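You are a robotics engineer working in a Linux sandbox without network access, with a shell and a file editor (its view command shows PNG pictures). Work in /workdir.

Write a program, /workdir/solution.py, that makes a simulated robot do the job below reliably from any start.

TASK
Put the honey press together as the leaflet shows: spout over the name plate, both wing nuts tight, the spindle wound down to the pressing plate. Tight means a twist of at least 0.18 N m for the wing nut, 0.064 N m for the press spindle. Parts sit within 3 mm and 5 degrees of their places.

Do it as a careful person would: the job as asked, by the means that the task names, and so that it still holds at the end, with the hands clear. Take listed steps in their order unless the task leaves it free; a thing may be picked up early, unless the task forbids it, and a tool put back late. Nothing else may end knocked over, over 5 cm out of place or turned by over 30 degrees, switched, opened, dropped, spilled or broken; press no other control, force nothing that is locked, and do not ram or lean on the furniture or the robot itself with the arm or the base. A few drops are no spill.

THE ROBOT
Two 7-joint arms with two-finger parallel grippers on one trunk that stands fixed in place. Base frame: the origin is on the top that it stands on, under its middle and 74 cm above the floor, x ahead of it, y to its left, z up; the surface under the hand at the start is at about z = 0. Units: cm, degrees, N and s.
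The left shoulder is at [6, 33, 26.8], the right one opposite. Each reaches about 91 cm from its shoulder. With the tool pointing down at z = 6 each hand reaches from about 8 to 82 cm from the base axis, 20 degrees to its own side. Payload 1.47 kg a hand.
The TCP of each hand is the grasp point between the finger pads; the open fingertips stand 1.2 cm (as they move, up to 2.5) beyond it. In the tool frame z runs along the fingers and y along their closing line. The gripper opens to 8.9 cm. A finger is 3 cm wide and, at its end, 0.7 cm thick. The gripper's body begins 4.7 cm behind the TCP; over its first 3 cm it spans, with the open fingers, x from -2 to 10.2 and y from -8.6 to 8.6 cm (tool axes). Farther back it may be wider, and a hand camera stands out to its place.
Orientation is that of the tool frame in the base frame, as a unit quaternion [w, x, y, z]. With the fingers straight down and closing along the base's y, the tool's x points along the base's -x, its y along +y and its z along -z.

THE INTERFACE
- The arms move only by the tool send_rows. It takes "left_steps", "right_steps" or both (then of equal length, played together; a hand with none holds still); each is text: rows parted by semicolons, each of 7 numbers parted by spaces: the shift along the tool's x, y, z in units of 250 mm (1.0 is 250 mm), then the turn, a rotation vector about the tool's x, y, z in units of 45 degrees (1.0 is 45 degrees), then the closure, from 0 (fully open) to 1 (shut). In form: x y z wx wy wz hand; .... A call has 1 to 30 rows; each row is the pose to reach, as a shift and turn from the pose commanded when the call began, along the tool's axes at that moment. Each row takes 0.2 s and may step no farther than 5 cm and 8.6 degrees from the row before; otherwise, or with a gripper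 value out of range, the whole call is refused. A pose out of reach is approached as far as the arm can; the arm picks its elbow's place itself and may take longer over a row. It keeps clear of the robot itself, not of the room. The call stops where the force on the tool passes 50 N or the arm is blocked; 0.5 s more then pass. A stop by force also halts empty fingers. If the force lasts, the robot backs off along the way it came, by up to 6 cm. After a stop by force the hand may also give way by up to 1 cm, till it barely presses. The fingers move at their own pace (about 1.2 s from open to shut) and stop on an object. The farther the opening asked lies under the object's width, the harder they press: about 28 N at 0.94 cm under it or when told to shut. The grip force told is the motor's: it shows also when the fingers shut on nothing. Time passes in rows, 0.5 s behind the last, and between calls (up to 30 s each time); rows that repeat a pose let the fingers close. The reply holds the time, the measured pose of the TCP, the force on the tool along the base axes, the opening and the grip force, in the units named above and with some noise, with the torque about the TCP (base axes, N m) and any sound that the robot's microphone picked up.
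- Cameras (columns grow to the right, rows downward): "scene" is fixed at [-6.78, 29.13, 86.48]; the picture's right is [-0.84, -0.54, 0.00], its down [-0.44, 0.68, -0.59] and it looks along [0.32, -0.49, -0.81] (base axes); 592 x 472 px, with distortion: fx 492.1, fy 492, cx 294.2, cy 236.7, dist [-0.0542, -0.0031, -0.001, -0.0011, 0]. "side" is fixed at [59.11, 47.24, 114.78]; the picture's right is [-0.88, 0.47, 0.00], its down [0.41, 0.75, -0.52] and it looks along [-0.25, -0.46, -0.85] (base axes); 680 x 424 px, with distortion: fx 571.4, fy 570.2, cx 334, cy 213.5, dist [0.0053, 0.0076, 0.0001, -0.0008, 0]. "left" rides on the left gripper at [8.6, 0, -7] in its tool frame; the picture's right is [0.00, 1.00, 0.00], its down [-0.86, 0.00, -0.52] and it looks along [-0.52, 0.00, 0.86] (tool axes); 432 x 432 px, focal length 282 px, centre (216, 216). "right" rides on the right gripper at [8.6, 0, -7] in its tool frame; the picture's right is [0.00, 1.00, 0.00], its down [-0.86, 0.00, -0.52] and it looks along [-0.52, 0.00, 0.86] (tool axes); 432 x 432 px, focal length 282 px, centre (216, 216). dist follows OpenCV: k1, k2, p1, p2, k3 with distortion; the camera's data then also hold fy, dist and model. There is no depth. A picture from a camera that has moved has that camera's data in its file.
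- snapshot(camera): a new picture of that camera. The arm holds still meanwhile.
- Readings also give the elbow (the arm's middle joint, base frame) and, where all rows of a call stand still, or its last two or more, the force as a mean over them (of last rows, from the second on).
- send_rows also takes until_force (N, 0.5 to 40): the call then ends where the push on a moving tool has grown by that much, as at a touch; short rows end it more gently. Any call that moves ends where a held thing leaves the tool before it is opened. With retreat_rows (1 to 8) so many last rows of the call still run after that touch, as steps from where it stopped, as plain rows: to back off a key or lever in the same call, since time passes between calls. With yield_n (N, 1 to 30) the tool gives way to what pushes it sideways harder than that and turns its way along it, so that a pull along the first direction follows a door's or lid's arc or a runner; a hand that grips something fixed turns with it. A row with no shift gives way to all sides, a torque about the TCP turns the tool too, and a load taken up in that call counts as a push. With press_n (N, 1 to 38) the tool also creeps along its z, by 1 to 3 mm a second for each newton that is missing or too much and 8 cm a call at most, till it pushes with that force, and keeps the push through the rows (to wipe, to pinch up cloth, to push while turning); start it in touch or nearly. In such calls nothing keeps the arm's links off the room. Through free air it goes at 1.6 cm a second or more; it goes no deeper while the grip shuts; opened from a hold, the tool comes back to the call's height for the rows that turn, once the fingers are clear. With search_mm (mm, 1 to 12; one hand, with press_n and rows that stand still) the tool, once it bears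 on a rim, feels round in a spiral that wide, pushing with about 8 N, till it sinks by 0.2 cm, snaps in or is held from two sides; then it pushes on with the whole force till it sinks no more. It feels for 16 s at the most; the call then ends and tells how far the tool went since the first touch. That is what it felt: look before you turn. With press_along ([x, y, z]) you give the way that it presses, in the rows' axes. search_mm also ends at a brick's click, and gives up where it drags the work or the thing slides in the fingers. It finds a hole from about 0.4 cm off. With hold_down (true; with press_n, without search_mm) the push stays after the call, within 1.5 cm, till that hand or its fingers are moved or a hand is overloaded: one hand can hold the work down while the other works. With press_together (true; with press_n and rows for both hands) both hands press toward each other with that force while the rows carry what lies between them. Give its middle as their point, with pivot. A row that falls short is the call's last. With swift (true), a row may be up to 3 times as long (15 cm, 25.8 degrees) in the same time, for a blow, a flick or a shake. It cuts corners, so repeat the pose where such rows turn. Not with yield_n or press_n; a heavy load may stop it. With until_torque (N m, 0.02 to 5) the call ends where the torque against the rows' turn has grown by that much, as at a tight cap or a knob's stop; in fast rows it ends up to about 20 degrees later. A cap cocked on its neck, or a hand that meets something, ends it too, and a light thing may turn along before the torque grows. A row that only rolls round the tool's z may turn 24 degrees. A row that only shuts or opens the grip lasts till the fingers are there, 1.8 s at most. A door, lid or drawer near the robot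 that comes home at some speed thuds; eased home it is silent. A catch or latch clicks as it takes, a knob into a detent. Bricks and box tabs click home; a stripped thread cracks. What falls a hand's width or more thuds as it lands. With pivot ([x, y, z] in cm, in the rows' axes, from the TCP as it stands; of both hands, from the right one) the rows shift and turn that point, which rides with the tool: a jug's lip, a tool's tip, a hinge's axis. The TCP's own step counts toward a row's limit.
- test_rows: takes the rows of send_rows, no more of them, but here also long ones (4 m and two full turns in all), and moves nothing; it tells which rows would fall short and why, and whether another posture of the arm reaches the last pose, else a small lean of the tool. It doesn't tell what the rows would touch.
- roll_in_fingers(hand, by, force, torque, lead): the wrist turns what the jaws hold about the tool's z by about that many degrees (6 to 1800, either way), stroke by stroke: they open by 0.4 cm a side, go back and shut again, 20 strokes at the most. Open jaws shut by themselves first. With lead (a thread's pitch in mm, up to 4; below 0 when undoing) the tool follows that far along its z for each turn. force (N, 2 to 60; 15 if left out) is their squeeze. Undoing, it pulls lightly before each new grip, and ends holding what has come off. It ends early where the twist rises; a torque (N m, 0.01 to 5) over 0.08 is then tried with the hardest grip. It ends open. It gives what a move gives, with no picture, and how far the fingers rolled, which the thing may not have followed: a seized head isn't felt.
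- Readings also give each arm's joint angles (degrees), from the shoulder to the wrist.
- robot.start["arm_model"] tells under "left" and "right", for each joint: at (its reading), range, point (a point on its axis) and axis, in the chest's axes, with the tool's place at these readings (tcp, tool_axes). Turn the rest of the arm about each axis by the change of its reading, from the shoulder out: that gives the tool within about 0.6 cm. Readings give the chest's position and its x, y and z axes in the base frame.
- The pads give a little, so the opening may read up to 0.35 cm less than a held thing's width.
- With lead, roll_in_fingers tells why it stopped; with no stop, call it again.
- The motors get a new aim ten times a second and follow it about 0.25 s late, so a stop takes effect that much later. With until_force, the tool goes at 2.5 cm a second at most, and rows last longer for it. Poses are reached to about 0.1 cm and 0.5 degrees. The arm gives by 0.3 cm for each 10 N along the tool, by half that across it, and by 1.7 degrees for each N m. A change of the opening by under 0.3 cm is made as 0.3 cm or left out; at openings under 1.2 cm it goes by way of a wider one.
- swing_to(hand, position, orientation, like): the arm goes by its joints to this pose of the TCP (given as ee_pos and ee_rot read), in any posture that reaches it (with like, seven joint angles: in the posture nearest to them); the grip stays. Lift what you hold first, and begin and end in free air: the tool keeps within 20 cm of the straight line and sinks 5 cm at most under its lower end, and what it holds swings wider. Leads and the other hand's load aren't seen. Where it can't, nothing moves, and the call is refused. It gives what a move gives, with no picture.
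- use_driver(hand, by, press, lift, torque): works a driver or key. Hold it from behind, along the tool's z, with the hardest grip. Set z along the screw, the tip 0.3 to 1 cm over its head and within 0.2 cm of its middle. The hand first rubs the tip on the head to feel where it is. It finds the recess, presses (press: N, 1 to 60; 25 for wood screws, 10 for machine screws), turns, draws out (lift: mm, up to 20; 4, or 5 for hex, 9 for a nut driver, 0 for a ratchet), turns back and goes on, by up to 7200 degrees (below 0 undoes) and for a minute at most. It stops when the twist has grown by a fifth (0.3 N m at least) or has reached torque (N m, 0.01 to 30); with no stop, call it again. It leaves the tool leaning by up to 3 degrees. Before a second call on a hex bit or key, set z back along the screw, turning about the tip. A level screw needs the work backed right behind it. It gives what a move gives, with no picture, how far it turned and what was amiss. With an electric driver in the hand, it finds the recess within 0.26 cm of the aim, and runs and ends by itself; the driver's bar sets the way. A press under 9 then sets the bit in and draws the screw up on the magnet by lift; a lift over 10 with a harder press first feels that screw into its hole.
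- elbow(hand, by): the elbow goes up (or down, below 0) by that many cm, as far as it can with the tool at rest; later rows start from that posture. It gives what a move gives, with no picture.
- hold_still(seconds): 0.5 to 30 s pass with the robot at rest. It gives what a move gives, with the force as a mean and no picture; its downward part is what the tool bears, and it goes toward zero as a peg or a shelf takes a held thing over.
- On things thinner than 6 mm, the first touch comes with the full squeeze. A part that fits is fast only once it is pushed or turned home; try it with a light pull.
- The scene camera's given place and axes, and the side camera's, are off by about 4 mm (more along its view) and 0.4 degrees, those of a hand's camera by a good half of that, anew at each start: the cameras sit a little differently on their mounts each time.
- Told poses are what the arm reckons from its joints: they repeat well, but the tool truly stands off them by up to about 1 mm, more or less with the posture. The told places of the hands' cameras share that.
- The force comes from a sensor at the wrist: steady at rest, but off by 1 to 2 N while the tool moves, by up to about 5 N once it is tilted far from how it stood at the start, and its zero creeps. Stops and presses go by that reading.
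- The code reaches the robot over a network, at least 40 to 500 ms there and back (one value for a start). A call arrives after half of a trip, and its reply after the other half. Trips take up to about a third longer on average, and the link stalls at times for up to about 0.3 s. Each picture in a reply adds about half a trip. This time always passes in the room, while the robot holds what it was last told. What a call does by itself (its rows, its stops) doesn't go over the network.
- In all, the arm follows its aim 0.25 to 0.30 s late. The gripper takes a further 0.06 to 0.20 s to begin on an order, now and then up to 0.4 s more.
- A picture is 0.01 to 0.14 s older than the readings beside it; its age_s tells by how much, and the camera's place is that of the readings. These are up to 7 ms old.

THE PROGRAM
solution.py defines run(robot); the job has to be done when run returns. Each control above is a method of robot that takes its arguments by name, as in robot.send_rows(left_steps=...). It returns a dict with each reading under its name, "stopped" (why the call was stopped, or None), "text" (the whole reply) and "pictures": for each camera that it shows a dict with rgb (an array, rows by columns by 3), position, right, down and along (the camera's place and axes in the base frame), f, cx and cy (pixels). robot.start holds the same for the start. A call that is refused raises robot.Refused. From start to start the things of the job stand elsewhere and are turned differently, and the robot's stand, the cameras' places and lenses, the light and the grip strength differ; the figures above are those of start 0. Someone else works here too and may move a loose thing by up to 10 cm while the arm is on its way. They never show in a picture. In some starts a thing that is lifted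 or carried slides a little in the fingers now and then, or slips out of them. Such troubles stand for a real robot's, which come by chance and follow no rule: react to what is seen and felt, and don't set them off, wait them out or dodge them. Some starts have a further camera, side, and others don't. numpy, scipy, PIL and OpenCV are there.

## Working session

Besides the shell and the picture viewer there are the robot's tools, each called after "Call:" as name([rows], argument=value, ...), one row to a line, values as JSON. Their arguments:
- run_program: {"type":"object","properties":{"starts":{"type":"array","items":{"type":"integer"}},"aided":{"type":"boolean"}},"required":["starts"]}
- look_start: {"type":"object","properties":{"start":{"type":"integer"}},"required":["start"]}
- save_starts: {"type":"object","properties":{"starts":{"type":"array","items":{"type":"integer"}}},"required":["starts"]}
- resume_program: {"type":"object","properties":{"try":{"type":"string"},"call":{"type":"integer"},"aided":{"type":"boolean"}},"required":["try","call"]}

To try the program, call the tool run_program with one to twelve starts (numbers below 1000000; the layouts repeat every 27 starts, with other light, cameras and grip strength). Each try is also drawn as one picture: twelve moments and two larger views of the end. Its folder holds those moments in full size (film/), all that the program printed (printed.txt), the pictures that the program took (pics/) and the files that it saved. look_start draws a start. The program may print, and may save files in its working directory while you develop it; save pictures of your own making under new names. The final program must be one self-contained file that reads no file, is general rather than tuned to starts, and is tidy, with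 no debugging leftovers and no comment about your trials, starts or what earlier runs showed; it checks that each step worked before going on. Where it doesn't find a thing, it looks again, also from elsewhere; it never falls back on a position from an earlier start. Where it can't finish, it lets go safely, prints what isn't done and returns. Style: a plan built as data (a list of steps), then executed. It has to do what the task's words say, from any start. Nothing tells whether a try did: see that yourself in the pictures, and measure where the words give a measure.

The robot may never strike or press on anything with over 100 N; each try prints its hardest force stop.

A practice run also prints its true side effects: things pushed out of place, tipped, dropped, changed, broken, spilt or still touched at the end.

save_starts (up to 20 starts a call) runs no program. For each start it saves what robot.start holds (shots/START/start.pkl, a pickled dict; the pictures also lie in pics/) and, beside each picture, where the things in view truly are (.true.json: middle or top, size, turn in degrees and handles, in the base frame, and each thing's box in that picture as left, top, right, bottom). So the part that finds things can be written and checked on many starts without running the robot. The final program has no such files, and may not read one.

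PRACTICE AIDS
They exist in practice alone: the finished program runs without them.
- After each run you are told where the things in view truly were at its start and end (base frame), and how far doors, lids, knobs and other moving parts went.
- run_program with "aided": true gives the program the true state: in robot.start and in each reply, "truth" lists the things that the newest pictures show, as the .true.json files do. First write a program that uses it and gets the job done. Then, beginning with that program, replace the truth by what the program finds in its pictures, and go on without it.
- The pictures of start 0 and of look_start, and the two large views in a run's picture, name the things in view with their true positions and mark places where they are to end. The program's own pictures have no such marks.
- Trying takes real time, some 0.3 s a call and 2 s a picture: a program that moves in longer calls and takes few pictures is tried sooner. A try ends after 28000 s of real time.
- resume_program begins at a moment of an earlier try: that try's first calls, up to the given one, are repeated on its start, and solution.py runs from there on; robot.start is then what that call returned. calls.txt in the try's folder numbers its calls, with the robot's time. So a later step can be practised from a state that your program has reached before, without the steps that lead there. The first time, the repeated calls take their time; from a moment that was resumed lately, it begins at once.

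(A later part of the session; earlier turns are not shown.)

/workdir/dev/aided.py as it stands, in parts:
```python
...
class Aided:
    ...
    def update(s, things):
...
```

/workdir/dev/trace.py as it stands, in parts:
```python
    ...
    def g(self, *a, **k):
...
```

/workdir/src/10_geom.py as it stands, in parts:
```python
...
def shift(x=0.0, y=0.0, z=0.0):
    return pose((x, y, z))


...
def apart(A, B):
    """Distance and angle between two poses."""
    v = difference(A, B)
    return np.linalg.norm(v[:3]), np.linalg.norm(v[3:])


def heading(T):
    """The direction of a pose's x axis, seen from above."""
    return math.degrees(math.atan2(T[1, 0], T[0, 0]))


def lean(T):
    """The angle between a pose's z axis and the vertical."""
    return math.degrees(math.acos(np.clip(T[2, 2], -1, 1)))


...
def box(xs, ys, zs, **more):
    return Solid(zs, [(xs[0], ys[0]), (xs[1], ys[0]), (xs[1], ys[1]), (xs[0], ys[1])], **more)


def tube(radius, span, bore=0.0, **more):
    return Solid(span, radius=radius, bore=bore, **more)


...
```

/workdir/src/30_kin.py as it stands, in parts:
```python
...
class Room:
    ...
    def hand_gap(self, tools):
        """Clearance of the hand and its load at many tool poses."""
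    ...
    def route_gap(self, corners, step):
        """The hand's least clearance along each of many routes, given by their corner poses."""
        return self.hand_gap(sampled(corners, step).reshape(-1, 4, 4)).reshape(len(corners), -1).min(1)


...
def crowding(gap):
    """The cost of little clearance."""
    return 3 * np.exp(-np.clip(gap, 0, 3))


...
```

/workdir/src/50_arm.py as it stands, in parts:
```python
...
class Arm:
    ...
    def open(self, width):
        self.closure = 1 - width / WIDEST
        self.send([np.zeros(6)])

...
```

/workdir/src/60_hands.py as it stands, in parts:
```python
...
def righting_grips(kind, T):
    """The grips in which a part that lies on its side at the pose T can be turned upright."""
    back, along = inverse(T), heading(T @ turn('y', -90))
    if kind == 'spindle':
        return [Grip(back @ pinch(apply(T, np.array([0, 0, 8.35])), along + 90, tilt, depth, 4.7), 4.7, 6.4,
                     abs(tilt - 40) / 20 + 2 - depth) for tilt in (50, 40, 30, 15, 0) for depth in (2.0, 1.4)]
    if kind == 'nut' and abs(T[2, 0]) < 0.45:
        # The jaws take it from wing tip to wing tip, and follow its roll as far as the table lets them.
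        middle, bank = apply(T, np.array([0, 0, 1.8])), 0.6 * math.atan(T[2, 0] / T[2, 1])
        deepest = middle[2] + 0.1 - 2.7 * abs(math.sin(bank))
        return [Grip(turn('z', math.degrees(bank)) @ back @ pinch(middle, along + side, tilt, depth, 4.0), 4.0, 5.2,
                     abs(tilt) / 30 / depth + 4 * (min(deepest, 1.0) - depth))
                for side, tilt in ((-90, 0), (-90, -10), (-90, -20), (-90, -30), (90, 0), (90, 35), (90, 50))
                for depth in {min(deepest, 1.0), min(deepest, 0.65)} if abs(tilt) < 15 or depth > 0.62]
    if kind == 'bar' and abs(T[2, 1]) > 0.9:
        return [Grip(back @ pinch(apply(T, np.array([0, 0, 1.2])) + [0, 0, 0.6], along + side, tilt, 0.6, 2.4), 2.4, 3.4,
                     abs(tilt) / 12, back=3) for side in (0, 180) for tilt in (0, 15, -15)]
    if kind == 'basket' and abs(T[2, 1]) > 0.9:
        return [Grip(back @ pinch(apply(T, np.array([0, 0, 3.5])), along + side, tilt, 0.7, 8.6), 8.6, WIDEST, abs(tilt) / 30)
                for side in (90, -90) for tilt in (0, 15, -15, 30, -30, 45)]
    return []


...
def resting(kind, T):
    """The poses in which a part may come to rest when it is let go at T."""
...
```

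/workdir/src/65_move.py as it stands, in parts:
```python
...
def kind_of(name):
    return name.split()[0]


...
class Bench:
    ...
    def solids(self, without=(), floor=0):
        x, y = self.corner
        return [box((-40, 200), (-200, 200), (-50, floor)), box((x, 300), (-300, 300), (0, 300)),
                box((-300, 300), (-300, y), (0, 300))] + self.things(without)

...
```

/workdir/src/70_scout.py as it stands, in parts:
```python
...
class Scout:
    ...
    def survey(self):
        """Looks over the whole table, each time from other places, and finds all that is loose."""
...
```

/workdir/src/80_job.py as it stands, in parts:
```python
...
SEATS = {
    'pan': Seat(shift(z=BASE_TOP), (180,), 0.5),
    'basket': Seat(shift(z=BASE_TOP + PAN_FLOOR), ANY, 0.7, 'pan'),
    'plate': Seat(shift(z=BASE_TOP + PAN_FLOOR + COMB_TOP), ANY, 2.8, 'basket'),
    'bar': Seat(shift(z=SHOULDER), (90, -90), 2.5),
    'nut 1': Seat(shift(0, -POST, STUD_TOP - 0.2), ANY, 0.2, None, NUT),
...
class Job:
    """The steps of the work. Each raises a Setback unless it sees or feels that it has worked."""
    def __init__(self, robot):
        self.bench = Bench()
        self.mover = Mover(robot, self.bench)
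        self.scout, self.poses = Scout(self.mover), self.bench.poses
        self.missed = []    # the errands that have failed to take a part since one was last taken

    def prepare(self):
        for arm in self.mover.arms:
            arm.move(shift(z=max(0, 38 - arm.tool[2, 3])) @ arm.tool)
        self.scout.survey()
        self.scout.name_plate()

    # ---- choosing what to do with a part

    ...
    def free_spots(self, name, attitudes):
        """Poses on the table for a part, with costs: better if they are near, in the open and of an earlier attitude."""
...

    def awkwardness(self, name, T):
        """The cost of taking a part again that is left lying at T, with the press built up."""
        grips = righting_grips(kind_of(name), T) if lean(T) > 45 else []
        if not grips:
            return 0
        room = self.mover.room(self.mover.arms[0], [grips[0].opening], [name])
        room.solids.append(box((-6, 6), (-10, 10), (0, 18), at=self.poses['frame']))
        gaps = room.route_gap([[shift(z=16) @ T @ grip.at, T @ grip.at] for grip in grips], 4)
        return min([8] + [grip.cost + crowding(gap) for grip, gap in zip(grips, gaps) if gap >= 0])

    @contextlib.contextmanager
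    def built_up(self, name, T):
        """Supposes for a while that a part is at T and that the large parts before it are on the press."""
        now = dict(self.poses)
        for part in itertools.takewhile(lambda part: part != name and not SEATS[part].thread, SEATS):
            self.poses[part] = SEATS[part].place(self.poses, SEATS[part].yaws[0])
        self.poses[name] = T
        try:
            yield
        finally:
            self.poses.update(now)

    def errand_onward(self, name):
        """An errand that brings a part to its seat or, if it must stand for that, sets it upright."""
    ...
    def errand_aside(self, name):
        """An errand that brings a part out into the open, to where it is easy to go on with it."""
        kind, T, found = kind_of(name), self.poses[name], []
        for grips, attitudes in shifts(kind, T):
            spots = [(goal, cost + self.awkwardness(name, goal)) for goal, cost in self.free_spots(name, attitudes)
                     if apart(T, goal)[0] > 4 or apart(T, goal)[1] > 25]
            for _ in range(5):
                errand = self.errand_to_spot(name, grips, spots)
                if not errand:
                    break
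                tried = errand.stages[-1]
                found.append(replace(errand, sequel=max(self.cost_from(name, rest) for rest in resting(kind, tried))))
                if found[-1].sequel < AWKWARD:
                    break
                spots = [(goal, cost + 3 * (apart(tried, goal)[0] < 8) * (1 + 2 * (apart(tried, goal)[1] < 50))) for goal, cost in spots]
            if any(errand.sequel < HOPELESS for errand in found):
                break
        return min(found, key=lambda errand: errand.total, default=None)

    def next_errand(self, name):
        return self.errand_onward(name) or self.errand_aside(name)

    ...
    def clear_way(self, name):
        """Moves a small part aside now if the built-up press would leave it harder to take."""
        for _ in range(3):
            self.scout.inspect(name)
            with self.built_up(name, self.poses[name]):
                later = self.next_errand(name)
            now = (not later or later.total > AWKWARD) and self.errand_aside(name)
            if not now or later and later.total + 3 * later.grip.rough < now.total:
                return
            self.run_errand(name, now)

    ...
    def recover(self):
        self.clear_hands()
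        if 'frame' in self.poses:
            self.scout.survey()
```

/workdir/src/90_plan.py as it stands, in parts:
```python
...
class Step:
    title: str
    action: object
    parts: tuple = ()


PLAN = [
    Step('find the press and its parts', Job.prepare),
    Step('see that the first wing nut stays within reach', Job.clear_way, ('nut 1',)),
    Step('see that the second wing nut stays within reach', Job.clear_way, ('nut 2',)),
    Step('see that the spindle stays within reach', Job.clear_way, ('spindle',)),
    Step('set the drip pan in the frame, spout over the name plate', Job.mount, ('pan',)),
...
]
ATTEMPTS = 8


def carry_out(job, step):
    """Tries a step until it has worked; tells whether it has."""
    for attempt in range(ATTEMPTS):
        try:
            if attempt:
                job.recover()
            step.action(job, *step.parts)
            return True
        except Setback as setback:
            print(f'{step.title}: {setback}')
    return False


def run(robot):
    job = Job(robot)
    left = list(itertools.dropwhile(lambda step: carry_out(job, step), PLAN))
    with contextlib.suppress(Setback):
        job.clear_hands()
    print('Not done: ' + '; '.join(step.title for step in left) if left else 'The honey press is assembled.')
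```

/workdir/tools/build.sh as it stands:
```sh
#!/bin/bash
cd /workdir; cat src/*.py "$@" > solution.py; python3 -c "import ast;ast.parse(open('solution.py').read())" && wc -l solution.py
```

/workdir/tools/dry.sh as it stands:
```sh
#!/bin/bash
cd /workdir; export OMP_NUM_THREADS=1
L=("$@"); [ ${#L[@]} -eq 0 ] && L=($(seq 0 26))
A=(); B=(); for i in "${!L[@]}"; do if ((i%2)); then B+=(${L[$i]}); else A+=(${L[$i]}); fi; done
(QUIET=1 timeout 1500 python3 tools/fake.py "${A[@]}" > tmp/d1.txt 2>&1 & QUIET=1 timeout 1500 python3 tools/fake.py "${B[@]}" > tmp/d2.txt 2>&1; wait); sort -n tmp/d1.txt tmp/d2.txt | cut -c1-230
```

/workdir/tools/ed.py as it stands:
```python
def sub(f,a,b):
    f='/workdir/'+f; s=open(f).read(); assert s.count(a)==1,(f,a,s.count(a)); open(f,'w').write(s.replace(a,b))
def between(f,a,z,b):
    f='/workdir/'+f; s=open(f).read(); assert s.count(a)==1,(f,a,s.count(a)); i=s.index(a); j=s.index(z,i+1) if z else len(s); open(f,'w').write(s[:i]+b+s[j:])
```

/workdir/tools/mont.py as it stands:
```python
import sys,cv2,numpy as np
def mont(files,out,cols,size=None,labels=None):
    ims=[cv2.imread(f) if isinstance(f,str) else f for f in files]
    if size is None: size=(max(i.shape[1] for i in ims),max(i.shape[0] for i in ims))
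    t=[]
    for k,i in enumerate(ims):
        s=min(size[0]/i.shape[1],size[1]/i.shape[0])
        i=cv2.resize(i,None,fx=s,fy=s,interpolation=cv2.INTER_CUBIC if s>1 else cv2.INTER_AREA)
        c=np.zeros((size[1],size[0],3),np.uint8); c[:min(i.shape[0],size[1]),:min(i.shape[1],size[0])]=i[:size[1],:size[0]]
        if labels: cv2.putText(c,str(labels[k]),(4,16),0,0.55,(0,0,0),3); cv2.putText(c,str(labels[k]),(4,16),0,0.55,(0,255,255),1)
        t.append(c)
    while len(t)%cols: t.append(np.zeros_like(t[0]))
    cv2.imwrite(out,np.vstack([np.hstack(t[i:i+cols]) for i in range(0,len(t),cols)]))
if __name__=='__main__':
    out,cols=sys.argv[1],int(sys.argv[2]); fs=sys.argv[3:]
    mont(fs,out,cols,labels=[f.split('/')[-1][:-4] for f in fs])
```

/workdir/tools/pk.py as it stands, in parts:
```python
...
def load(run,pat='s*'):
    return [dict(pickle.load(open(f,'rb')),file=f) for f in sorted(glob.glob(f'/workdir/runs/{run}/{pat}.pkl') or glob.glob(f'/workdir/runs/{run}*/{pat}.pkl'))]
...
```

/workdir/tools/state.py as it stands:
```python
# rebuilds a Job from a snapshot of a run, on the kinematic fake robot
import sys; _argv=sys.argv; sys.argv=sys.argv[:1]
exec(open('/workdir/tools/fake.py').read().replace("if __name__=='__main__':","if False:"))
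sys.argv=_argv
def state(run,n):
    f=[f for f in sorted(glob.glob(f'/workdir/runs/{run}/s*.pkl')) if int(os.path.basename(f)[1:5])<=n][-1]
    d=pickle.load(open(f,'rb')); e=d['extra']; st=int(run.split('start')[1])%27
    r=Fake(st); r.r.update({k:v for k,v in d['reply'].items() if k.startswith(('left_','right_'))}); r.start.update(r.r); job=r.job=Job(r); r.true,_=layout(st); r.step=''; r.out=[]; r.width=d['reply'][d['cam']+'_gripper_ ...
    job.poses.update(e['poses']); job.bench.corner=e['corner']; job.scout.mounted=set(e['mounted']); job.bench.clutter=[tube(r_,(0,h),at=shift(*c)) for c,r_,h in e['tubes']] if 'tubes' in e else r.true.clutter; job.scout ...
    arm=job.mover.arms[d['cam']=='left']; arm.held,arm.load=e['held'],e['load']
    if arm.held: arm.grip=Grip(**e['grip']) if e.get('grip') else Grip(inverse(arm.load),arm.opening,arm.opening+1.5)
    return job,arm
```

```bash
cd /workdir; cat > tmp/t.py <<'EOF'
exec(open('/workdir/tools/state.py').read())
import glob
L=[os.path.basename(f) for f in sorted(glob.glob('/workdir/runs/021_start10/s*inspect*.pkl'))]; print(L[:8])
job,arm=state('021_start10',int(L[4][1:5]))
print({n:(T[:3,3].round(1),round(lean(T))) for n,T in job.poses.items()})
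def show(e,tag):
    print(tag, e and (e.arm.side,'c%.1f+%.1f'%(e.cost,e.sequel),'w%.1f tilt %.0f'%(e.grip.width,180-lean(job.poses[name]@e.grip.at)),e.grip.cost,e.stages and (e.stages[0][2,3].round(),e.stages[-1][:3,3].round(1),lean(e.stages[-1])),e.routes[0].posture.round()))
name='nut 2'
t=time.time()
with job.built_up(name,job.poses[name]): show(job.next_errand(name),'later')
print(time.time()-t)
show(job.errand_aside(name),'now')
print(time.time()-t)
EOF
OMP_NUM_THREADS=1 python3 tmp/t.py
```

```text
['s0148_inspect.pkl', 's0154_inspect.pkl', 's0160_inspect.pkl', 's0167_inspect.pkl', 's0173_inspect.pkl', 's0179_inspect.pkl', 's0185_inspect.pkl', 's0191_inspect.pkl']
{'frame': (array([ 28. , -25.6,   0. ]), 0), 'leaflet': (array([ 55.9, -29.4,   0. ]), 1), 'rest': (array([ 41. , -23.3,   0. ]), 0), 'basket': (array([ 20.1, -47.6,   0. ]), 0), 'pan': (array([17.2, -2. , -0. ]), 0), 'plate': (array([ 36.4, -43. ,   0. ]), 0), 'bar': (array([35.8, -3.7,  0. ]), 0), 'spindle': (array([ 41. , -23.2,   0.8]), 0), 'nut 1': (array([44.1, -9.1,  1. ]), 90), 'nut 2': (array([ 16.9, -27.9,   1. ]), 90)}
later ('right', 'c18.8+10.4', 'w2.0 tilt 35', np.float64(4.635160312440018), (np.float64(3.0), array([28.5, -3.5,  0.9]), 90.18117696888206), array([ 55., -16.,  16., 147., 165., -79., -28.]))
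13.033515691757202
now ('right', 'c12.1+60.0', 'w2.2 tilt 30', np.float64(1.586841003485892), (np.float64(3.0), array([ 16.5, -25.4,   0.9]), 90.18117696888206), array([138., -87., -44., 151., -27., 133.,  40.]))
102.83714842796326
```

```bash
cd /workdir; cat > tmp/e.py <<'EOF'
exec(open('/workdir/tools/ed.py').read())
J='src/80_job.py'
sub(J,'''                spots = [(goal, cost + 3 * (apart(tried, goal)[0] < 8) * (1 + 2 * (apart(tried, goal)[1] < 50))) for goal, cost in spots]
''','''                spots = [(goal, cost + found[-1].sequel / 6 * (apart(tried, goal)[0] < 8) * (1 + 2 * (apart(tried, goal)[1] < 50)))
                         for goal, cost in spots]
''')
sub(J,"later and later.total + 3 * later.grip.rough < now.total:","later and later.total < max(0.8 * now.total, now.sequel + 4):")
EOF
python3 tmp/e.py; OMP_NUM_THREADS=1 python3 tmp/t.py
```

```text
['s0148_inspect.pkl', 's0154_inspect.pkl', 's0160_inspect.pkl', 's0167_inspect.pkl', 's0173_inspect.pkl', 's0179_inspect.pkl', 's0185_inspect.pkl', 's0191_inspect.pkl']
{'frame': (array([ 28. , -25.6,   0. ]), 0), 'leaflet': (array([ 55.9, -29.4,   0. ]), 1), 'rest': (array([ 41. , -23.3,   0. ]), 0), 'basket': (array([ 20.1, -47.6,   0. ]), 0), 'pan': (array([17.2, -2. , -0. ]), 0), 'plate': (array([ 36.4, -43. ,   0. ]), 0), 'bar': (array([35.8, -3.7,  0. ]), 0), 'spindle': (array([ 41. , -23.2,   0.8]), 0), 'nut 1': (array([44.1, -9.1,  1. ]), 90), 'nut 2': (array([ 16.9, -27.9,   1. ]), 90)}
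later ('right', 'c18.8+10.4', 'w2.0 tilt 35', np.float64(4.635160312440018), (np.float64(3.0), array([28.5, -3.5,  0.9]), 90.18117696888206), array([ 55., -16.,  16., 147., 165., -79., -28.]))
12.535902261734009
now ('right', 'c12.1+60.0', 'w2.2 tilt 30', np.float64(1.586841003485892), (np.float64(3.0), array([ 16.5, -25.4,   0.9]), 90.18117696888206), array([138., -87., -44., 151., -27., 133.,  40.]))
97.38489603996277
```

```bash
cd /workdir; cat >> tmp/t.py <<'EOF'
EOF
cat > tmp/t2.py <<'EOF'
exec(open('/workdir/tmp/t.py').read().split("t=time.time()")[0])
_e=Job.errand_to_spot
def e(s,n,g,sp):
    t=time.time(); r=_e(s,n,g,sp); show(r,'  %d grips %d spots %.0fs'%(len(g),len(sp),time.time()-t)); return r
Job.errand_to_spot=e
T=job.poses[name]
sp=job.free_spots(name,[T])
print(sorted({(tuple(g[:2,3].round()),round(c,1),round(job.awkwardness(name,g),1)) for g,c in sp if apart(g,T)[1]<5},key=lambda a:a[1]))
show(job.errand_aside(name),'now')
EOF
OMP_NUM_THREADS=1 python3 tmp/t2.py | sed 's/np.float64//g'
```

```text
['s0148_inspect.pkl', 's0154_inspect.pkl', 's0160_inspect.pkl', 's0167_inspect.pkl', 's0173_inspect.pkl', 's0179_inspect.pkl', 's0185_inspect.pkl', 's0191_inspect.pkl']
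{'frame': (array([ 28. , -25.6,   0. ]), 0), 'leaflet': (array([ 55.9, -29.4,   0. ]), 1), 'rest': (array([ 41. , -23.3,   0. ]), 0), 'basket': (array([ 20.1, -47.6,   0. ]), 0), 'pan': (array([17.2, -2. , -0. ]), 0), 'plate': (array([ 36.4, -43. ,   0. ]), 0), 'bar': (array([35.8, -3.7,  0. ]), 0), 'spindle': (array([ 41. , -23.2,   0.8]), 0), 'nut 1': (array([44.1, -9.1,  1. ]), 90), 'nut 2': (array([ 16.9, -27.9,   1. ]), 90)}
[(((17.0), (-25.0)), (3.2), (0.8)), (((17.0), (-19.0)), (4.2), (0.8)), (((17.0), (-31.0)), (4.6), (0.8)), (((17.0), (-40.0)), (5.2), (1.5)), (((26.0), (-40.0)), (5.9), 8), (((26.0), (-10.0)), (6.3), 8), (((29.0), (11.0)), (7.4), (0.2)), (((50.0), (2.0)), (7.4), (0.2))]
  14 grips 220 spots 0s None
  14 grips 70 spots 0s None
  728 grips 70 spots 13s ('right', 'c12.1+5.0', 'w2.2 tilt 30', (1.586841003485892), ((3.0), array([ 16.5, -25.4,   0.9]), 90.18117696888206), array([138., -87., -44., 151., -27., 133.,  40.]))
  3 grips 243 spots 0s None
  3 grips 243 spots 0s None
  728 grips 70 spots 19s ('right', 'c19.9+5.0', 'w2.2 tilt 30', (1.586841003485892), ((13.0), array([27.2, 10.3,  0.9]), 90.18117696888206), array([138., -87., -44., 151., -27., 133.,  40.]))
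  3 grips 243 spots 0s None
  3 grips 243 spots 0s None
  728 grips 70 spots 17s ('right', 'c20.3+5.0', 'w2.2 tilt 30', (1.586841003485892), ((13.0), array([ 25.5, -10.4,   0.9]), 90.18117696888206), array([138., -87., -44., 151., -27., 133.,  40.]))
  3 grips 243 spots 2s ('right', 'c4.6+5.0', 'w4.0 tilt 11', (0.0), ((3.0), array([25. , -3.8,  0.4]), 30.000000000000004), array([  25.,  -27.,   25.,  137.,    9.,   78., -104.]))
  3 grips 243 spots 0s None
  728 grips 70 spots 16s ('right', 'c25.4+5.0', 'w1.2 tilt 35', (1.9072560322606353), ((3.0), array([ 16.5, -24.5,   0.9]), 90.18117696888206), array([ 49., -15.,  10., 145., 166., -82., -23.]))
  3 grips 243 spots 0s None
  3 grips 243 spots 0s None
  728 grips 70 spots 17s ('right', 'c25.7+5.0', 'w1.2 tilt 35', (1.9072560322606353), ((21.0), array([48.7,  3. ,  0.9]), 90.18117696888206), array([ 49., -15.,  10., 145., 166., -82., -23.]))
  3 grips 243 spots 2s ('right', 'c4.2+5.0', 'w4.0 tilt 11', (0.0), ((3.0), array([48.2,  1.9,  0.4]), 29.999999999999993), array([ 26.,   8.,  17., 108., -12.,  56., 140.]))
  3 grips 243 spots 0s None
now ('right', 'c12.1+60.0', 'w2.2 tilt 30', (1.586841003485892), ((3.0), array([ 16.5, -25.4,   0.9]), 90.18117696888206), array([138., -87., -44., 151., -27., 133.,  40.]))
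```

```bash
cd /workdir; cat > tmp/t2.py <<'EOF'
exec(open('/workdir/tmp/t.py').read().split("t=time.time()")[0])
T=job.poses[name]
print([(c.at[:2,3].round(),c.radius) for c in job.bench.clutter])
sp=job.free_spots(name,[T])
for g,c in sp:
    if math.dist(g[:2,3],(28.5,10.5))<3 and apart(g,T)[1]<70:
      for P in resting('nut',g):
        with job.built_up(name,P):
            G=righting_grips('nut',P)
            room=job.mover.room(arm,[G[0].opening]); room2=job.mover.room(arm,[G[0].opening,4.0],[name])
            print(P[:3,3].round(2), round(heading(P)), round(np.degrees(np.arcsin(P[2,0])),1), room.route_gap([[shift(z=4)@P@x.at,P@x.at] for x in G],1).round(2), room2.hand_gap(np.array([P@x.at for x in G])).round(2), bool(job.errand_onward(name)))
EOF
OMP_NUM_THREADS=1 python3 tmp/t2.py | sed 's/np.float64//g'
```

```text
['s0148_inspect.pkl', 's0154_inspect.pkl', 's0160_inspect.pkl', 's0167_inspect.pkl', 's0173_inspect.pkl', 's0179_inspect.pkl', 's0185_inspect.pkl', 's0191_inspect.pkl']
{'frame': (array([ 28. , -25.6,   0. ]), 0), 'leaflet': (array([ 55.9, -29.4,   0. ]), 1), 'rest': (array([ 41. , -23.3,   0. ]), 0), 'basket': (array([ 20.1, -47.6,   0. ]), 0), 'pan': (array([17.2, -2. , -0. ]), 0), 'plate': (array([ 36.4, -43. ,   0. ]), 0), 'bar': (array([35.8, -3.7,  0. ]), 0), 'spindle': (array([ 41. , -23.2,   0.8]), 0), 'nut 1': (array([44.1, -9.1,  1. ]), 90), 'nut 2': (array([ 16.9, -27.9,   1. ]), 90)}
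[(array([28., 43.]), 7.256279182434082), (array([55., 35.]), 7.172559452056885), (array([62., 34.]), 5.900000286102295), (array([41., 39.]), 3.818759870529175), (array([23., 48.]), 3.4999999523162844), (array([50., 41.]), 3.2575199127197267), (array([33., 24.]), 3.0175199031829836), (array([41., 25.]), 3.0175199031829836), (array([14., 39.]), 3.0175199031829836)]
[28.15 10.27  0.89] -152 18.5 [1.78 1.44 2.06] [1.78 1.44 2.07] True
[28.15 10.27  0.89] -152 -17.5 [2.06 1.92 2.06] [2.61 2.8  2.61] True
[28.51 10.61  0.89] -122 18.5 [0.59 0.51 0.59] [0.59 0.51 0.59] True
[28.51 10.61  0.89] -122 -17.5 [2.06 1.92 2.06] [2.61 2.8  2.61] True
[28.65 11.07  0.89] -92 18.5 [2.06 1.94 2.06] [2.16 2.27 2.16] True
[28.65 11.07  0.89] -92 -17.5 [2.06 1.92 2.06] [2.61 2.8  2.61] True
[28.54 11.55  0.89] -62 18.5 [2.06 1.94 0.74] [2.6  2.78 0.74] True
[28.54 11.55  0.89] -62 -17.5 [2.06 1.92 2.06] [2.61 2.8  2.61] True
[28.21 11.91  0.89] -32 18.5 [ 2.06  1.94 -1.06] [ 2.6   2.78 -1.06] True
[28.21 11.91  0.89] -32 -17.5 [2.06 1.92 0.45] [2.61 2.8  0.45] True
```

```bash
cd /workdir; sed -i 's/ and apart(g,T)\[1\]<70:/ and apart(g,T)[1]>70:/' tmp/t2.py; sed -i 's/if math.dist(g\[:2,3\],(28.5,10.5))<3/if min(math.dist(g[:2,3],p) for p in ((28.5,10.5),(49,3)))<3/' tmp/t2.py; OMP_NUM_THREADS=1 python3 tmp/t2.py | sed 's/np.float64//g' | tail -18
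```

```text
{'frame': (array([ 28. , -25.6,   0. ]), 0), 'leaflet': (array([ 55.9, -29.4,   0. ]), 1), 'rest': (array([ 41. , -23.3,   0. ]), 0), 'basket': (array([ 20.1, -47.6,   0. ]), 0), 'pan': (array([17.2, -2. , -0. ]), 0), 'plate': (array([ 36.4, -43. ,   0. ]), 0), 'bar': (array([35.8, -3.7,  0. ]), 0), 'spindle': (array([ 41. , -23.2,   0.8]), 0), 'nut 1': (array([44.1, -9.1,  1. ]), 90), 'nut 2': (array([ 16.9, -27.9,   1. ]), 90)}
[(array([28., 43.]), 7.256279182434082), (array([55., 35.]), 7.172559452056885), (array([62., 34.]), 5.900000286102295), (array([41., 39.]), 3.818759870529175), (array([23., 48.]), 3.4999999523162844), (array([50., 41.]), 3.2575199127197267), (array([33., 24.]), 3.0175199031829836), (array([41., 25.]), 3.0175199031829836), (array([14., 39.]), 3.0175199031829836)]
[27.21 10.31  0.89] 148 18.5 [-0.69 -1.26  2.06] [-0.69 -1.26  2.6 ] False
[27.21 10.31  0.89] 148 -17.5 [-2.74 -3.26  2.06] [-2.74 -3.26  2.11] False
[27.68 10.16  0.89] 178 18.5 [-2.47 -2.71  1.76] [-2.47 -2.71  1.76] False
[27.68 10.16  0.89] 178 -17.5 [0.57 0.08 2.06] [0.57 0.08 2.61] True
[27.74 12.05  0.89] -2 18.5 [2.06 1.94 1.56] [2.6  2.78 1.56] True
[27.74 12.05  0.89] -2 -17.5 [ 2.06  1.92 -0.96] [ 2.61  2.8  -0.96] True
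[27.27 11.94  0.89] 28 18.5 [2.06 1.94 2.06] [2.6  2.78 2.6 ] True
[27.27 11.94  0.89] 28 -17.5 [2.06 1.92 1.92] [2.61 2.8  1.92] True
[48.21  1.31  0.89] 148 18.5 [2.06 1.94 2.06] [2.6  2.78 2.6 ] True
[48.21  1.31  0.89] 148 -17.5 [2.06 1.92 2.06] [2.61 2.8  2.61] True
[48.68  1.16  0.89] 178 18.5 [2.06 1.94 0.53] [2.6  2.78 0.53] True
[48.68  1.16  0.89] 178 -17.5 [2.06 1.92 2.06] [2.61 2.8  2.61] True
[48.74  3.05  0.89] -2 18.5 [2.06 1.85 2.06] [2.6  1.85 2.6 ] True
[48.74  3.05  0.89] -2 -17.5 [-0.16 -0.84  2.06] [-0.16 -0.84  2.61] False
[48.27  2.94  0.89] 28 18.5 [-1.   -2.24  2.06] [-1.   -2.24  2.6 ] False
[48.27  2.94  0.89] 28 -17.5 [-0.56 -1.2   2.06] [-0.56 -1.2   2.61] False
```

```bash
cd /workdir; cat > tmp/e.py <<'EOF'
exec(open('/workdir/tools/ed.py').read())
H='src/60_hands.py'; J='src/80_job.py'
sub(H,'''                     abs(tilt) / 30 / depth + 4 * (min(deepest, 1.0) - depth))
                for side, tilt in ((-90, 0), (-90, -10), (-90, -20), (-90, -30), (90, 0), (90, 35), (90, 50))
''','''                     cost + abs(tilt) / 30 / depth + 4 * (min(deepest, 1.0) - depth))
                for side, tilt, cost in ((-90, 0, 0), (-90, -10, 0), (-90, -20, 0), (-90, -30, 0), (90, 35, 0), (90, 50, 0), (90, 0, 6))
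''')
between(J,"    def awkwardness(self, name, T):","    @contextlib.contextmanager",'''    def awkwardness(self, name, T):
        """A quick guess at the cost of taking a part again that is left lying at T, with the press built up."""
        grips = righting_grips(kind_of(name), T) if lean(T) > 55 else []
        if not grips:
            return 0
        room = self.mover.room(self.mover.arms[0], [grips[0].opening], [name])
        room.solids.append(box((-6, 6), (-10, 10), (0, 18), at=self.poses['frame']))
        gaps = room.route_gap([[shift(z=16) @ T @ grip.at, T @ grip.at] for grip in grips], 4)
        return min([10] + [grip.cost + crowding(gap) for grip, gap in zip(grips, gaps) if gap >= 0])

''')
sub(J,'''            spots = [(goal, cost + self.awkwardness(name, goal)) for goal, cost in self.free_spots(name, attitudes)
                     if apart(T, goal)[0] > 4 or apart(T, goal)[1] > 25]
''','''            spots = [(goal, cost + max(self.awkwardness(name, rest) for rest in resting(kind, goal)))
                     for goal, cost in self.free_spots(name, attitudes) if apart(T, goal)[0] > 4 or apart(T, goal)[1] > 25]
''')
EOF
python3 tmp/e.py; OMP_NUM_THREADS=1 python3 tmp/t.py | tail -4 | sed 's/np.float64//g'; tools/dry.sh 0 1 4 5 6 7 8 9 10 12
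```

```text
later ('right', 'c19.0+10.4', 'w2.0 tilt 35', (4.635160312440018), ((3.0), array([28.5, -3.5,  0.9]), 90.18117696888206), array([ 55., -16.,  16., 147., 165., -79., -28.]))
11.947617053985596
now ('right', 'c29.0+11.4', 'w1.6 tilt 35', (6.257902150077672), ((21.0), array([49.2,  2.9,  0.9]), 90.18117696888206), array([ 55., -18.,  14., 148., 164., -80., -29.]))
84.00048446655273
0 106s calls 458 swings 51 gap 2.5(wing nutr320) | c4+0 pnR15 c6+0 btR15 c1+0 peR0 c2+0 brR0 c10+10 n1R0 >90/2cm/up2 c4+5 n1R11 >30/1cm/up2 c2+0 n1R0 c7+5 n2R35 >20/7cm/up2 c3+0 n2R0 c11+3 seR29 >74/20cm/up6 c3+0 seR39
1 32s calls 413 swings 51 gap 2.2(e basketr157) | c3+0 pnR0 c7+8 btR29(w0.5) >0/7cm/up2 c7+0 btR14 c3+0 peR0 c2+0 brR0 c5+5 n1R10 >30/7cm/up2 c2+0 n1R0 c8+0 n2R14 c1+0 seR0
4 39s calls 436 swings 50 gap 0.5( the barr371) c6+4 n1R10 >30/2cm/up2 | c2+0 pnR0 c5+0 btR0 c1+0 peR0 c3+0 brR0 c5+0 n1R15 c5+5 n2R10 >30/5cm/up2 c3+0 n2R0 c8+6 seR14 >75/23cm/up2 c5+0 seR0
5 83s calls 439 swings 56 gap 1.8(he postsr184) | c3+0 pnR0 c7+0 btR14 c1+0 peR0 c2+0 brR0 c6+0 n1R0 c10+10 n2R0(w1.5) >89/19cm/up6 c5+5 n2R11 >30/1cm/up2 c1+0 n2R0 c6+4 seR14(w1.1) >75/7cm/up2 c4+0 seR29
6 37s calls 421 swings 64 gap 1.9(he postsr210) c8+7 n1R19 >30/8cm/up2 | c4+0 pnR0 c8+0 btR14 c1+0 peR0 c2+0 brR0 c9+0 n1R29 c7+5 n2R9 >30/5cm/up2 c3+0 n2R0 c8+0 seR0
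7 36s calls 430 swings 44 gap 1.8( the barr363) | c7+0 pnR14 c7+8 btR14(w0.5) >0/3cm/up2 c9+0 btR14 c2+0 peR0 c3+0 brR0 c6+5 n1R30 >10/4cm/up2 c3+0 n1R0 c5+0 n2R0 c8+6 seR0 >69/14cm/up2 c6+0 seR0
8 29s calls 413 swings 48 gap 1.9(wing nutr290) | c4+0 pnR0 c3+0 btR0 c3+0 peR0 c2+0 brR0 c6+5 n1R10 >20/11cm/up2 c2+0 n1R0 c6+5 n2R20 >10/2cm/up2 c8+0 n2R14 c5+0 seR14
9 52s calls 429 swings 42 gap 2.4(wing nutr235) c7+7 n2R10 >30/5cm/up2 | c3+0 pnR0 c7+0 btR14 c2+0 peR0 c2+0 brR0 c8+5 n1R20 >30/6cm/up2 c2+0 n1R0 c7+0 n2R29 c9+3 seR15 >69/29cm/up2 c3+0 seR40
10 93s calls 435 swings 46 gap 1.7(wing nutr217) | c7+0 pnL0 c8+0 btR15 c3+0 peR0 c3+0 brR0 c7+5 n1R0 >30/9cm/up2 c3+0 n1R0 c21+10 n2R34(w2.0) >91/27cm/up6 c4+5 n2R9 >30/1cm/up2 c3+0 n2R0 c1+0 seR1
12 62s calls 458 swings 59 gap 0.8(wing nutr237) c17+12 n2R29(w3.2) >89/29cm/up6 | c3+0 pnR0 c7+0 btR15 c2+0 peR0 c4+0 brR0 c16+15 n1R0 >89/9cm/up2 c10+5 n1R11 >30/8cm/up2 c4+0 n1R14 c6+5 n2R10 >30/7cm/up2 c3+0 n2R0 c4+0 seR0
```

```bash
cd /workdir; cat > tmp/e.py <<'EOF'
exec(open('/workdir/tools/ed.py').read())
J='src/80_job.py'
sub(J,"lambda part: part != name and not SEATS[part].thread, SEATS","lambda part: part != name, SEATS")
sub(J,"and that the large parts before it are on the press","and that the parts before it are on the press")
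EOF
python3 tmp/e.py; cat > tmp/t2.py <<'EOF'
exec(open('/workdir/tmp/t.py').read().split("t=time.time()")[0])
with job.built_up(name,job.poses[name]): show(job.next_errand(name),'later')
_e=Job.errand_to_spot
def e(s,n,g,sp):
    t=time.time(); r=_e(s,n,g,sp); show(r,'  %d grips %d spots %.0fs'%(len(g),len(sp),time.time()-t)); return r
Job.errand_to_spot=e
T=job.poses[name]
sp=job.free_spots(name,[T])
print(sorted({(tuple(g[:2,3].round()),round(c,1),round(job.awkwardness(name,g),1)) for g,c in sp if apart(g,T)[1]<5},key=lambda a:a[1]))
show(job.errand_aside(name),'now')
EOF
OMP_NUM_THREADS=1 python3 tmp/t2.py | sed 's/np.float64//g' | tail -n +3
```

```text
later ('right', 'c19.0+10.4', 'w2.0 tilt 35', (4.635160312440018), ((3.0), array([28.5, -3.5,  0.9]), 90.18117696888206), array([ 55., -17.,  15., 146., 165., -81., -28.]))
[(((17.0), (-25.0)), (3.2), (0.8)), (((17.0), (-19.0)), (4.2), (0.8)), (((17.0), (-31.0)), (4.6), (0.8)), (((17.0), (-40.0)), (5.2), (1.5)), (((26.0), (-40.0)), (5.9), 10), (((26.0), (-10.0)), (6.3), 10), (((29.0), (11.0)), (7.4), (0.2)), (((50.0), (2.0)), (7.4), (0.2))]
  14 grips 220 spots 0s None
  14 grips 70 spots 0s None
  728 grips 70 spots 14s ('right', 'c18.1+5.0', 'w1.2 tilt 35', (1.9072560322606353), ((3.0), array([ 16.5, -24.5,   0.9]), 90.18117696888206), array([ 49., -15.,  10., 145., 166., -82., -23.]))
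  3 grips 243 spots 0s None
  3 grips 243 spots 0s None
  728 grips 70 spots 16s ('right', 'c26.1+5.0', 'w2.2 tilt 30', (1.586841003485892), ((13.0), array([27.2, 10.3,  0.9]), 90.18117696888206), array([138., -87., -44., 151., -27., 133.,  40.]))
  3 grips 243 spots 0s None
  3 grips 243 spots 0s None
  728 grips 70 spots 15s ('right', 'c27.7+5.0', 'w2.2 tilt 30', (1.586841003485892), ((13.0), array([ 25.5, -10.4,   0.9]), 90.18117696888206), array([138., -87., -44., 151., -27., 133.,  40.]))
  3 grips 243 spots 2s ('right', 'c4.6+5.0', 'w4.0 tilt 11', (0.0), ((3.0), array([25. , -3.8,  0.4]), 30.000000000000004), array([  24.,  -27.,   26.,  136.,    9.,   80., -105.]))
  3 grips 243 spots 0s None
  728 grips 70 spots 14s ('right', 'c29.0+5.0', 'w1.6 tilt 35', (6.257902150077672), ((21.0), array([49.2,  2.9,  0.9]), 90.18117696888206), array([ 55., -18.,  14., 148., 164., -80., -29.]))
  3 grips 243 spots 1s ('right', 'c6.4+5.0', 'w4.0 tilt 11', (0.0), ((3.0), array([48.1,  1.9,  0.4]), 29.999999999999993), array([ 89.,  17., -51., 102.,   3.,  64., 160.]))
  3 grips 243 spots 2s ('right', 'c5.3+5.0', 'w4.0 tilt 11', (0.0), ((3.0), array([48.2,  2.1,  0.4]), 30.000000000000004), array([ 46.,  18., -13.,  92.,  14.,  76., 151.]))
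now ('right', 'c29.0+11.4', 'w1.6 tilt 35', (6.257902150077672), ((21.0), array([49.2,  2.9,  0.9]), 90.18117696888206), array([ 55., -18.,  14., 148., 164., -80., -29.]))
```

```bash
cd /workdir; cat > tmp/e.py <<'EOF'
exec(open('/workdir/tools/ed.py').read())
J='src/80_job.py'; P='src/90_plan.py'
sub(J,"later and later.total < max(0.8 * now.total, now.sequel + 4):","later and later.total + 6 * later.grip.rough < max(0.8 * now.total, now.sequel + 4):")
sub(J,'''        self.missed = []    # the errands that have failed to take a part since one was last taken
''','''        self.missed = []    # the errands that have failed to take a part since one was last taken
        self.upset = False  # whether a step has failed since the table was last looked over
''')
sub(J,'''            self.scout.survey()


''' if False else '''        if 'frame' in self.poses:
            self.scout.survey()
''','''        if 'frame' in self.poses:
            self.scout.survey()
        self.upset = False
''')
sub(P,'''    parts: tuple = ()
''','''    parts: tuple = ()
    attempts: int = 10
    needed: bool = True
''')
for p in ('nut 1','nut 2','spindle'):
    sub(P,"Job.clear_way, ('%s',))"%p,"Job.clear_way, ('%s',), 4, False)"%p)
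between(P,"ATTEMPTS = 8","def run(robot):",'''

def carry_out(job, step):
    """Tries a step until it has worked; tells whether the work can go on."""
    for _ in range(step.attempts):
        try:
            if job.upset:
                job.recover()
            step.action(job, *step.parts)
            return True
        except Setback as setback:
            job.upset = True
            print(f'{step.title}: {setback}')
    return not step.needed


''')
EOF
python3 tmp/e.py; cat src/90_plan.py | tail -32; cat tools/dv.py; ls runs/021_start14/*.pkl | tail -30 | xargs -n1 basename | tr '\n' ' '
```

```text
    Step('lay the pressing plate in the basket', Job.mount, ('plate',)),
    Step('put the cross bar on the posts', Job.mount, ('bar',)),
    Step('start the first wing nut', Job.mount, ('nut 1',)),
    Step('tighten the first wing nut', Job.wind, ('nut 1',)),
    Step('start the second wing nut', Job.mount, ('nut 2',)),
    Step('tighten the second wing nut', Job.wind, ('nut 2',)),
    Step('start the spindle in the bar', Job.mount, ('spindle',)),
    Step('wind the spindle down to the plate', Job.wind, ('spindle',)),
    Step('look the press over', Job.review),
]


def carry_out(job, step):
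    """Tries a step until it has worked; tells whether the work can go on."""
    for _ in range(step.attempts):
        try:
            if job.upset:
                job.recover()
            step.action(job, *step.parts)
            return True
        except Setback as setback:
            job.upset = True
            print(f'{step.title}: {setback}')
    return not step.needed


def run(robot):
    job = Job(robot)
    left = list(itertools.dropwhile(lambda step: carry_out(job, step), PLAN))
    with contextlib.suppress(Setback):
        job.clear_hands()
    print('Not done: ' + '; '.join(step.title for step in left) if left else 'The honey press is assembled.')
import glob,json,sys,os
os.chdir('/workdir'); sys.path.insert(0,'/workdir/tools')
exec(''.join(open(f).read() for f in sorted(glob.glob('/workdir/src/*.py')))+open('/workdir/dev/aid.py').read())
from pk import load,bgr
from mont import mont
class FakeArm:
    def __init__(s,side): s.side=side; s.mount=np.zeros(6); s.opening=8.88
def views(run,pat='s*'):
    arms={n:FakeArm(n) for n in('left','right')}; V=[]
    for d in load(run,pat):
        if d['cam'] in arms:
            a=arms[d['cam']]; a.opening=d['reply'].get(d['cam']+'_gripper_width',8.88)
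            v=View(d['pic'],a); v.tag=d['tag']; v.d=d; v.n=int(os.path.basename(d['file'])[1:].split('_')[0]); V.append(v)
    return V
def overlay(v,items,size=600,pad=12,crop=True):
    px=[v.outline(s,inverse(v.camera)@T,step=3)[1] for s,T in items]
    A=np.concatenate(px) if px else []
    if crop and len(A): c=(A.min(0)+A.max(0))/2; h=(A.max(0)-A.min(0)).max()/2+pad
    else: c=v.middle; h=216
    k=size/(2*h); M=np.array([[k,0,size/2-k*c[0]],[0,k,size/2-k*c[1]]])
    im=cv2.warpAffine(np.uint8(v.rgb[...,::-1]),M,(size,size),flags=cv2.INTER_CUBIC)
    for j,P in enumerate(px):
        for p in P@M[:,:2].T+M[:,2]: cv2.circle(im,(int(p[0]*16),int(p[1]*16)),14,[(255,0,0),(255,0,255),(0,255,0)][j%3],-1,cv2.LINE_AA,4)
    return im
def truth(st):
    th={}
    for f in glob.glob(f'shots/{st}/pics/*.true.json'):
        for t in json.load(open(f))['things']: th[(t['name'],tuple(t['centre']))]=t
    return list(th.values())
RUNS=sorted(os.path.basename(r) for r in glob.glob('runs/01[23]_*'))
s0467_survey.pkl s0472_survey.pkl s0477_inspect.pkl s0483_inspect.pkl s0492_survey.pkl s0497_survey.pkl s0502_survey.pkl s0507_survey.pkl s0512_survey.pkl s0517_survey.pkl s0522_inspect.pkl s0528_inspect.pkl s0534_take.pkl s0537_take.pkl s0552_survey.pkl s0557_survey.pkl s0562_survey.pkl s0567_survey.pkl s0572_survey.pkl s0577_survey.pkl s0582_inspect.pkl s0588_inspect.pkl s0598_survey.pkl s0604_survey.pkl s0609_survey.pkl s0614_survey.pkl s0619_survey.pkl s0624_survey.pkl s0629_inspect.pkl s0635_inspect.pkl 
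```

```bash
cd /workdir; cat dev/ex11.py; cat tools/pk.py tools/show.py; grep -n "" runs/021_start14/calls.txt | sed -n '285,305p' | cut -c1-120
```

```text
# experiment: put a lying nut down again (it rolls), then take it to its stud
def roll_test(job, name):
    job.scout.inspect(name)
    T = job.poses[name]
    if lean(T) < 45 or abs(T[2, 0]) > .2: return
    errand = job.errand(name, righting_grips('nut', T), job.free_spots(name, [T]))
    if errand:
        job.take(name, errand)
        job.put_down(errand.arm, errand.spots)
PLAN[:] = [PLAN[0], Step('roll 1', roll_test, ('nut 1',)), PLAN[8], Step('roll 2', roll_test, ('nut 2',)), PLAN[10]]
ATTEMPTS = 4
import pickle,glob,cv2,numpy as np,sys
sys.path.insert(0,'/workdir/tools')
from mont import mont
def load(run,pat='s*'):
    return [dict(pickle.load(open(f,'rb')),file=f) for f in sorted(glob.glob(f'/workdir/runs/{run}/{pat}.pkl') or glob.glob(f'/workdir/runs/{run}*/{pat}.pkl'))]
def bgr(d): return np.ascontiguousarray(np.asarray(d['pic']['rgb'])[...,::-1])
exec(open('/workdir/tools/dv.py').read())
def show(run,ns,out='tmp/m.png',size=432,cols=3,over=True):
    ims=[]
    for n in ns:
        v=views(run,'s%04d*'%n)[0]; e=v.d['extra']; v.arm.mount=e['mount']; items=[]
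        if over:
            if e['held']: items.append((SHAPES[kind_of(e['held'])],v.tool@e['load']))
            items+=[(SHAPES[kind_of(k)],T) for k,T in e['poses'].items() if k!=e['held'] and k!='leaflet']
        im=overlay(v,items,size,crop=False); cv2.putText(im,str(n),(5,20),0,.6,(255,255,255),2); ims.append(im)
    while len(ims)%cols: ims.append(0*ims[0])
    cv2.imwrite(out,np.vstack([np.hstack(ims[i:i+cols]) for i in range(0,len(ims),cols)]))
if __name__=='__main__':
    show(sys.argv[1],[int(a) for a in sys.argv[2:] if a!='-'],over='-' not in sys.argv)
285:285 422.6 s send_rows
286:286 423.6 s hold_still
287:287 423.7 s snapshot
288:288 431.5 s send_rows
289:289 432.6 s hold_still
290:290 432.6 s snapshot
291:291 433.5 s send_rows
292:292 434.3 s send_rows
293:293 435.1 s send_rows
294:294 437.0 s send_rows
295:295 438.4 s send_rows
296:296 439.5 s hold_still
297:297 441.3 s send_rows
298:298 443.4 s hold_still
299:299 444.8 s send_rows
300:300 446.4 s send_rows
301:301 448.5 s hold_still
302:302 450.3 s send_rows
303:303 453.0 s swing_to
304:304 455.6 s swing_to
305:305 456.4 s send_rows
```

```bash
cd /workdir; cat > tools/resume.py <<'EOF'
# usage: resume.py <run> <call> <first step index> [last step index]: writes dev/resume.py with the job's state at that call
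import sys,glob,os,pickle,numpy as np
run,n,first=sys.argv[1],int(sys.argv[2]),int(sys.argv[3]); last=int(sys.argv[4])+1 if len(sys.argv)>4 else 99
F=[f for f in sorted(glob.glob(f'/workdir/runs/{run}/s*.pkl')) if int(os.path.basename(f)[1:5])<=n]
D=[pickle.load(open(f,'rb')) for f in F[-12:]]; e=D[-1]['extra']
mounts={d['cam']:np.round(d['extra']['mount'],4).tolist() for d in D}
poses={k:np.round(T,7).tolist() for k,T in e['poses'].items()}
open('/workdir/dev/resume.py','w').write(f'''
def resumed(job):
    job.poses.update({{k: np.array(T) for k, T in {poses}.items()}})
    job.bench.corner = np.array({e['corner'].tolist()}); job.scout.mounted = set({sorted(e['mounted'])})
    job.bench.clutter = [tube(r, (0, h), at=shift(*c)) for c, r, h in {[(np.round(c,2).tolist(),float(r),h) for c,r,h in e['tubes']]}]
    for arm in job.mover.arms:
        if arm.side in {mounts}: arm.mount = np.array({mounts}[arm.side]); job.scout.calibrated.add(arm)
    job.upset = True
PLAN[:] = [Step('resume', resumed)] + PLAN[{first}:{last}]
''')
print(sorted(e['mounted']),e['held'],mounts)
EOF
python3 tools/resume.py 021_start14 302 7 7 && tools/build.sh dev/aid.py dev/trace.py dev/resume.py
```

```text
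['basket', 'pan', 'plate'] None {'right': [0.0754, 0.0719, 0.2392, -0.0155, -0.0671, -0.0394]}
2211 solution.py
```

Call:
resume_program(try="021_start14", call=302, aided=true)

```text
start 14: the program ran to its end; ended at 807 s after 243 calls; force stops 0; side effects: none; picture: runs/022_start14/film.png
truly, at the start (base frame, cm): drip pan middle [22.7, 5.3, 1.5], turned 31.0 degrees; comb basket middle [12.6, -19.2, 4.0], turned -40.0 degrees; pressing plate middle [35.8, -47.9, 2.4], turned 18.0 degrees; cross bar middle [39.8, -2.1, 1.2], turned -97.0 degrees; wing nut middle [41.6, -18.6, 0.9], turned -77.0 degrees; wing nut middle [40.6, -38.2, 0.9], turned -46.0 degrees; press spindle middle [42.3, -26.6, 5.4], turned 93.0 degrees; honey press leaflet middle [56.9, -25.5, 13.3], turned -90.0 degrees; spindle rest middle [42.3, -26.6, 2.0], turned -87.0 degrees; honey press frame middle [28.0, -25.5, 8.0], turned -90.0 degrees; feed lid middle [36.5, 24.0, 5.0], turned 90.0 degrees; cone strainer middle [22.0, 24.5, 4.0], turned -90.0 degrees
truly, at the end (base frame, cm): drip pan middle [26.5, -25.3, 3.3], turned -92.0 degrees; comb basket middle [28.0, -25.3, 6.2], turned -160.0 degrees; pressing plate middle [28.1, -25.3, 9.8], turned 138.0 degrees; cross bar middle [28.0, -25.5, 14.7], turned -90.0 degrees; wing nut middle [41.6, -18.6, 0.9], turned -77.0 degrees; wing nut middle [40.6, -38.2, 0.9], turned -46.0 degrees; press spindle middle [42.3, -26.6, 5.4], turned 93.0 degrees; honey press frame middle [28.0, -25.5, 8.0], turned -90.0 degrees; spindle rest middle [42.3, -26.6, 2.0], turned -87.0 degrees; honey press leaflet middle [56.9, -25.5, 13.3], turned -90.0 degrees; juicer leaflet middle [56.9, 49.5, 13.3], turned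 -90.0 degrees
put the cross bar on the posts: something is in the way of the right hand
put the cross bar on the posts: something is in the way of the right hand
The honey press is assembled.
calls 243 cpu 25
```

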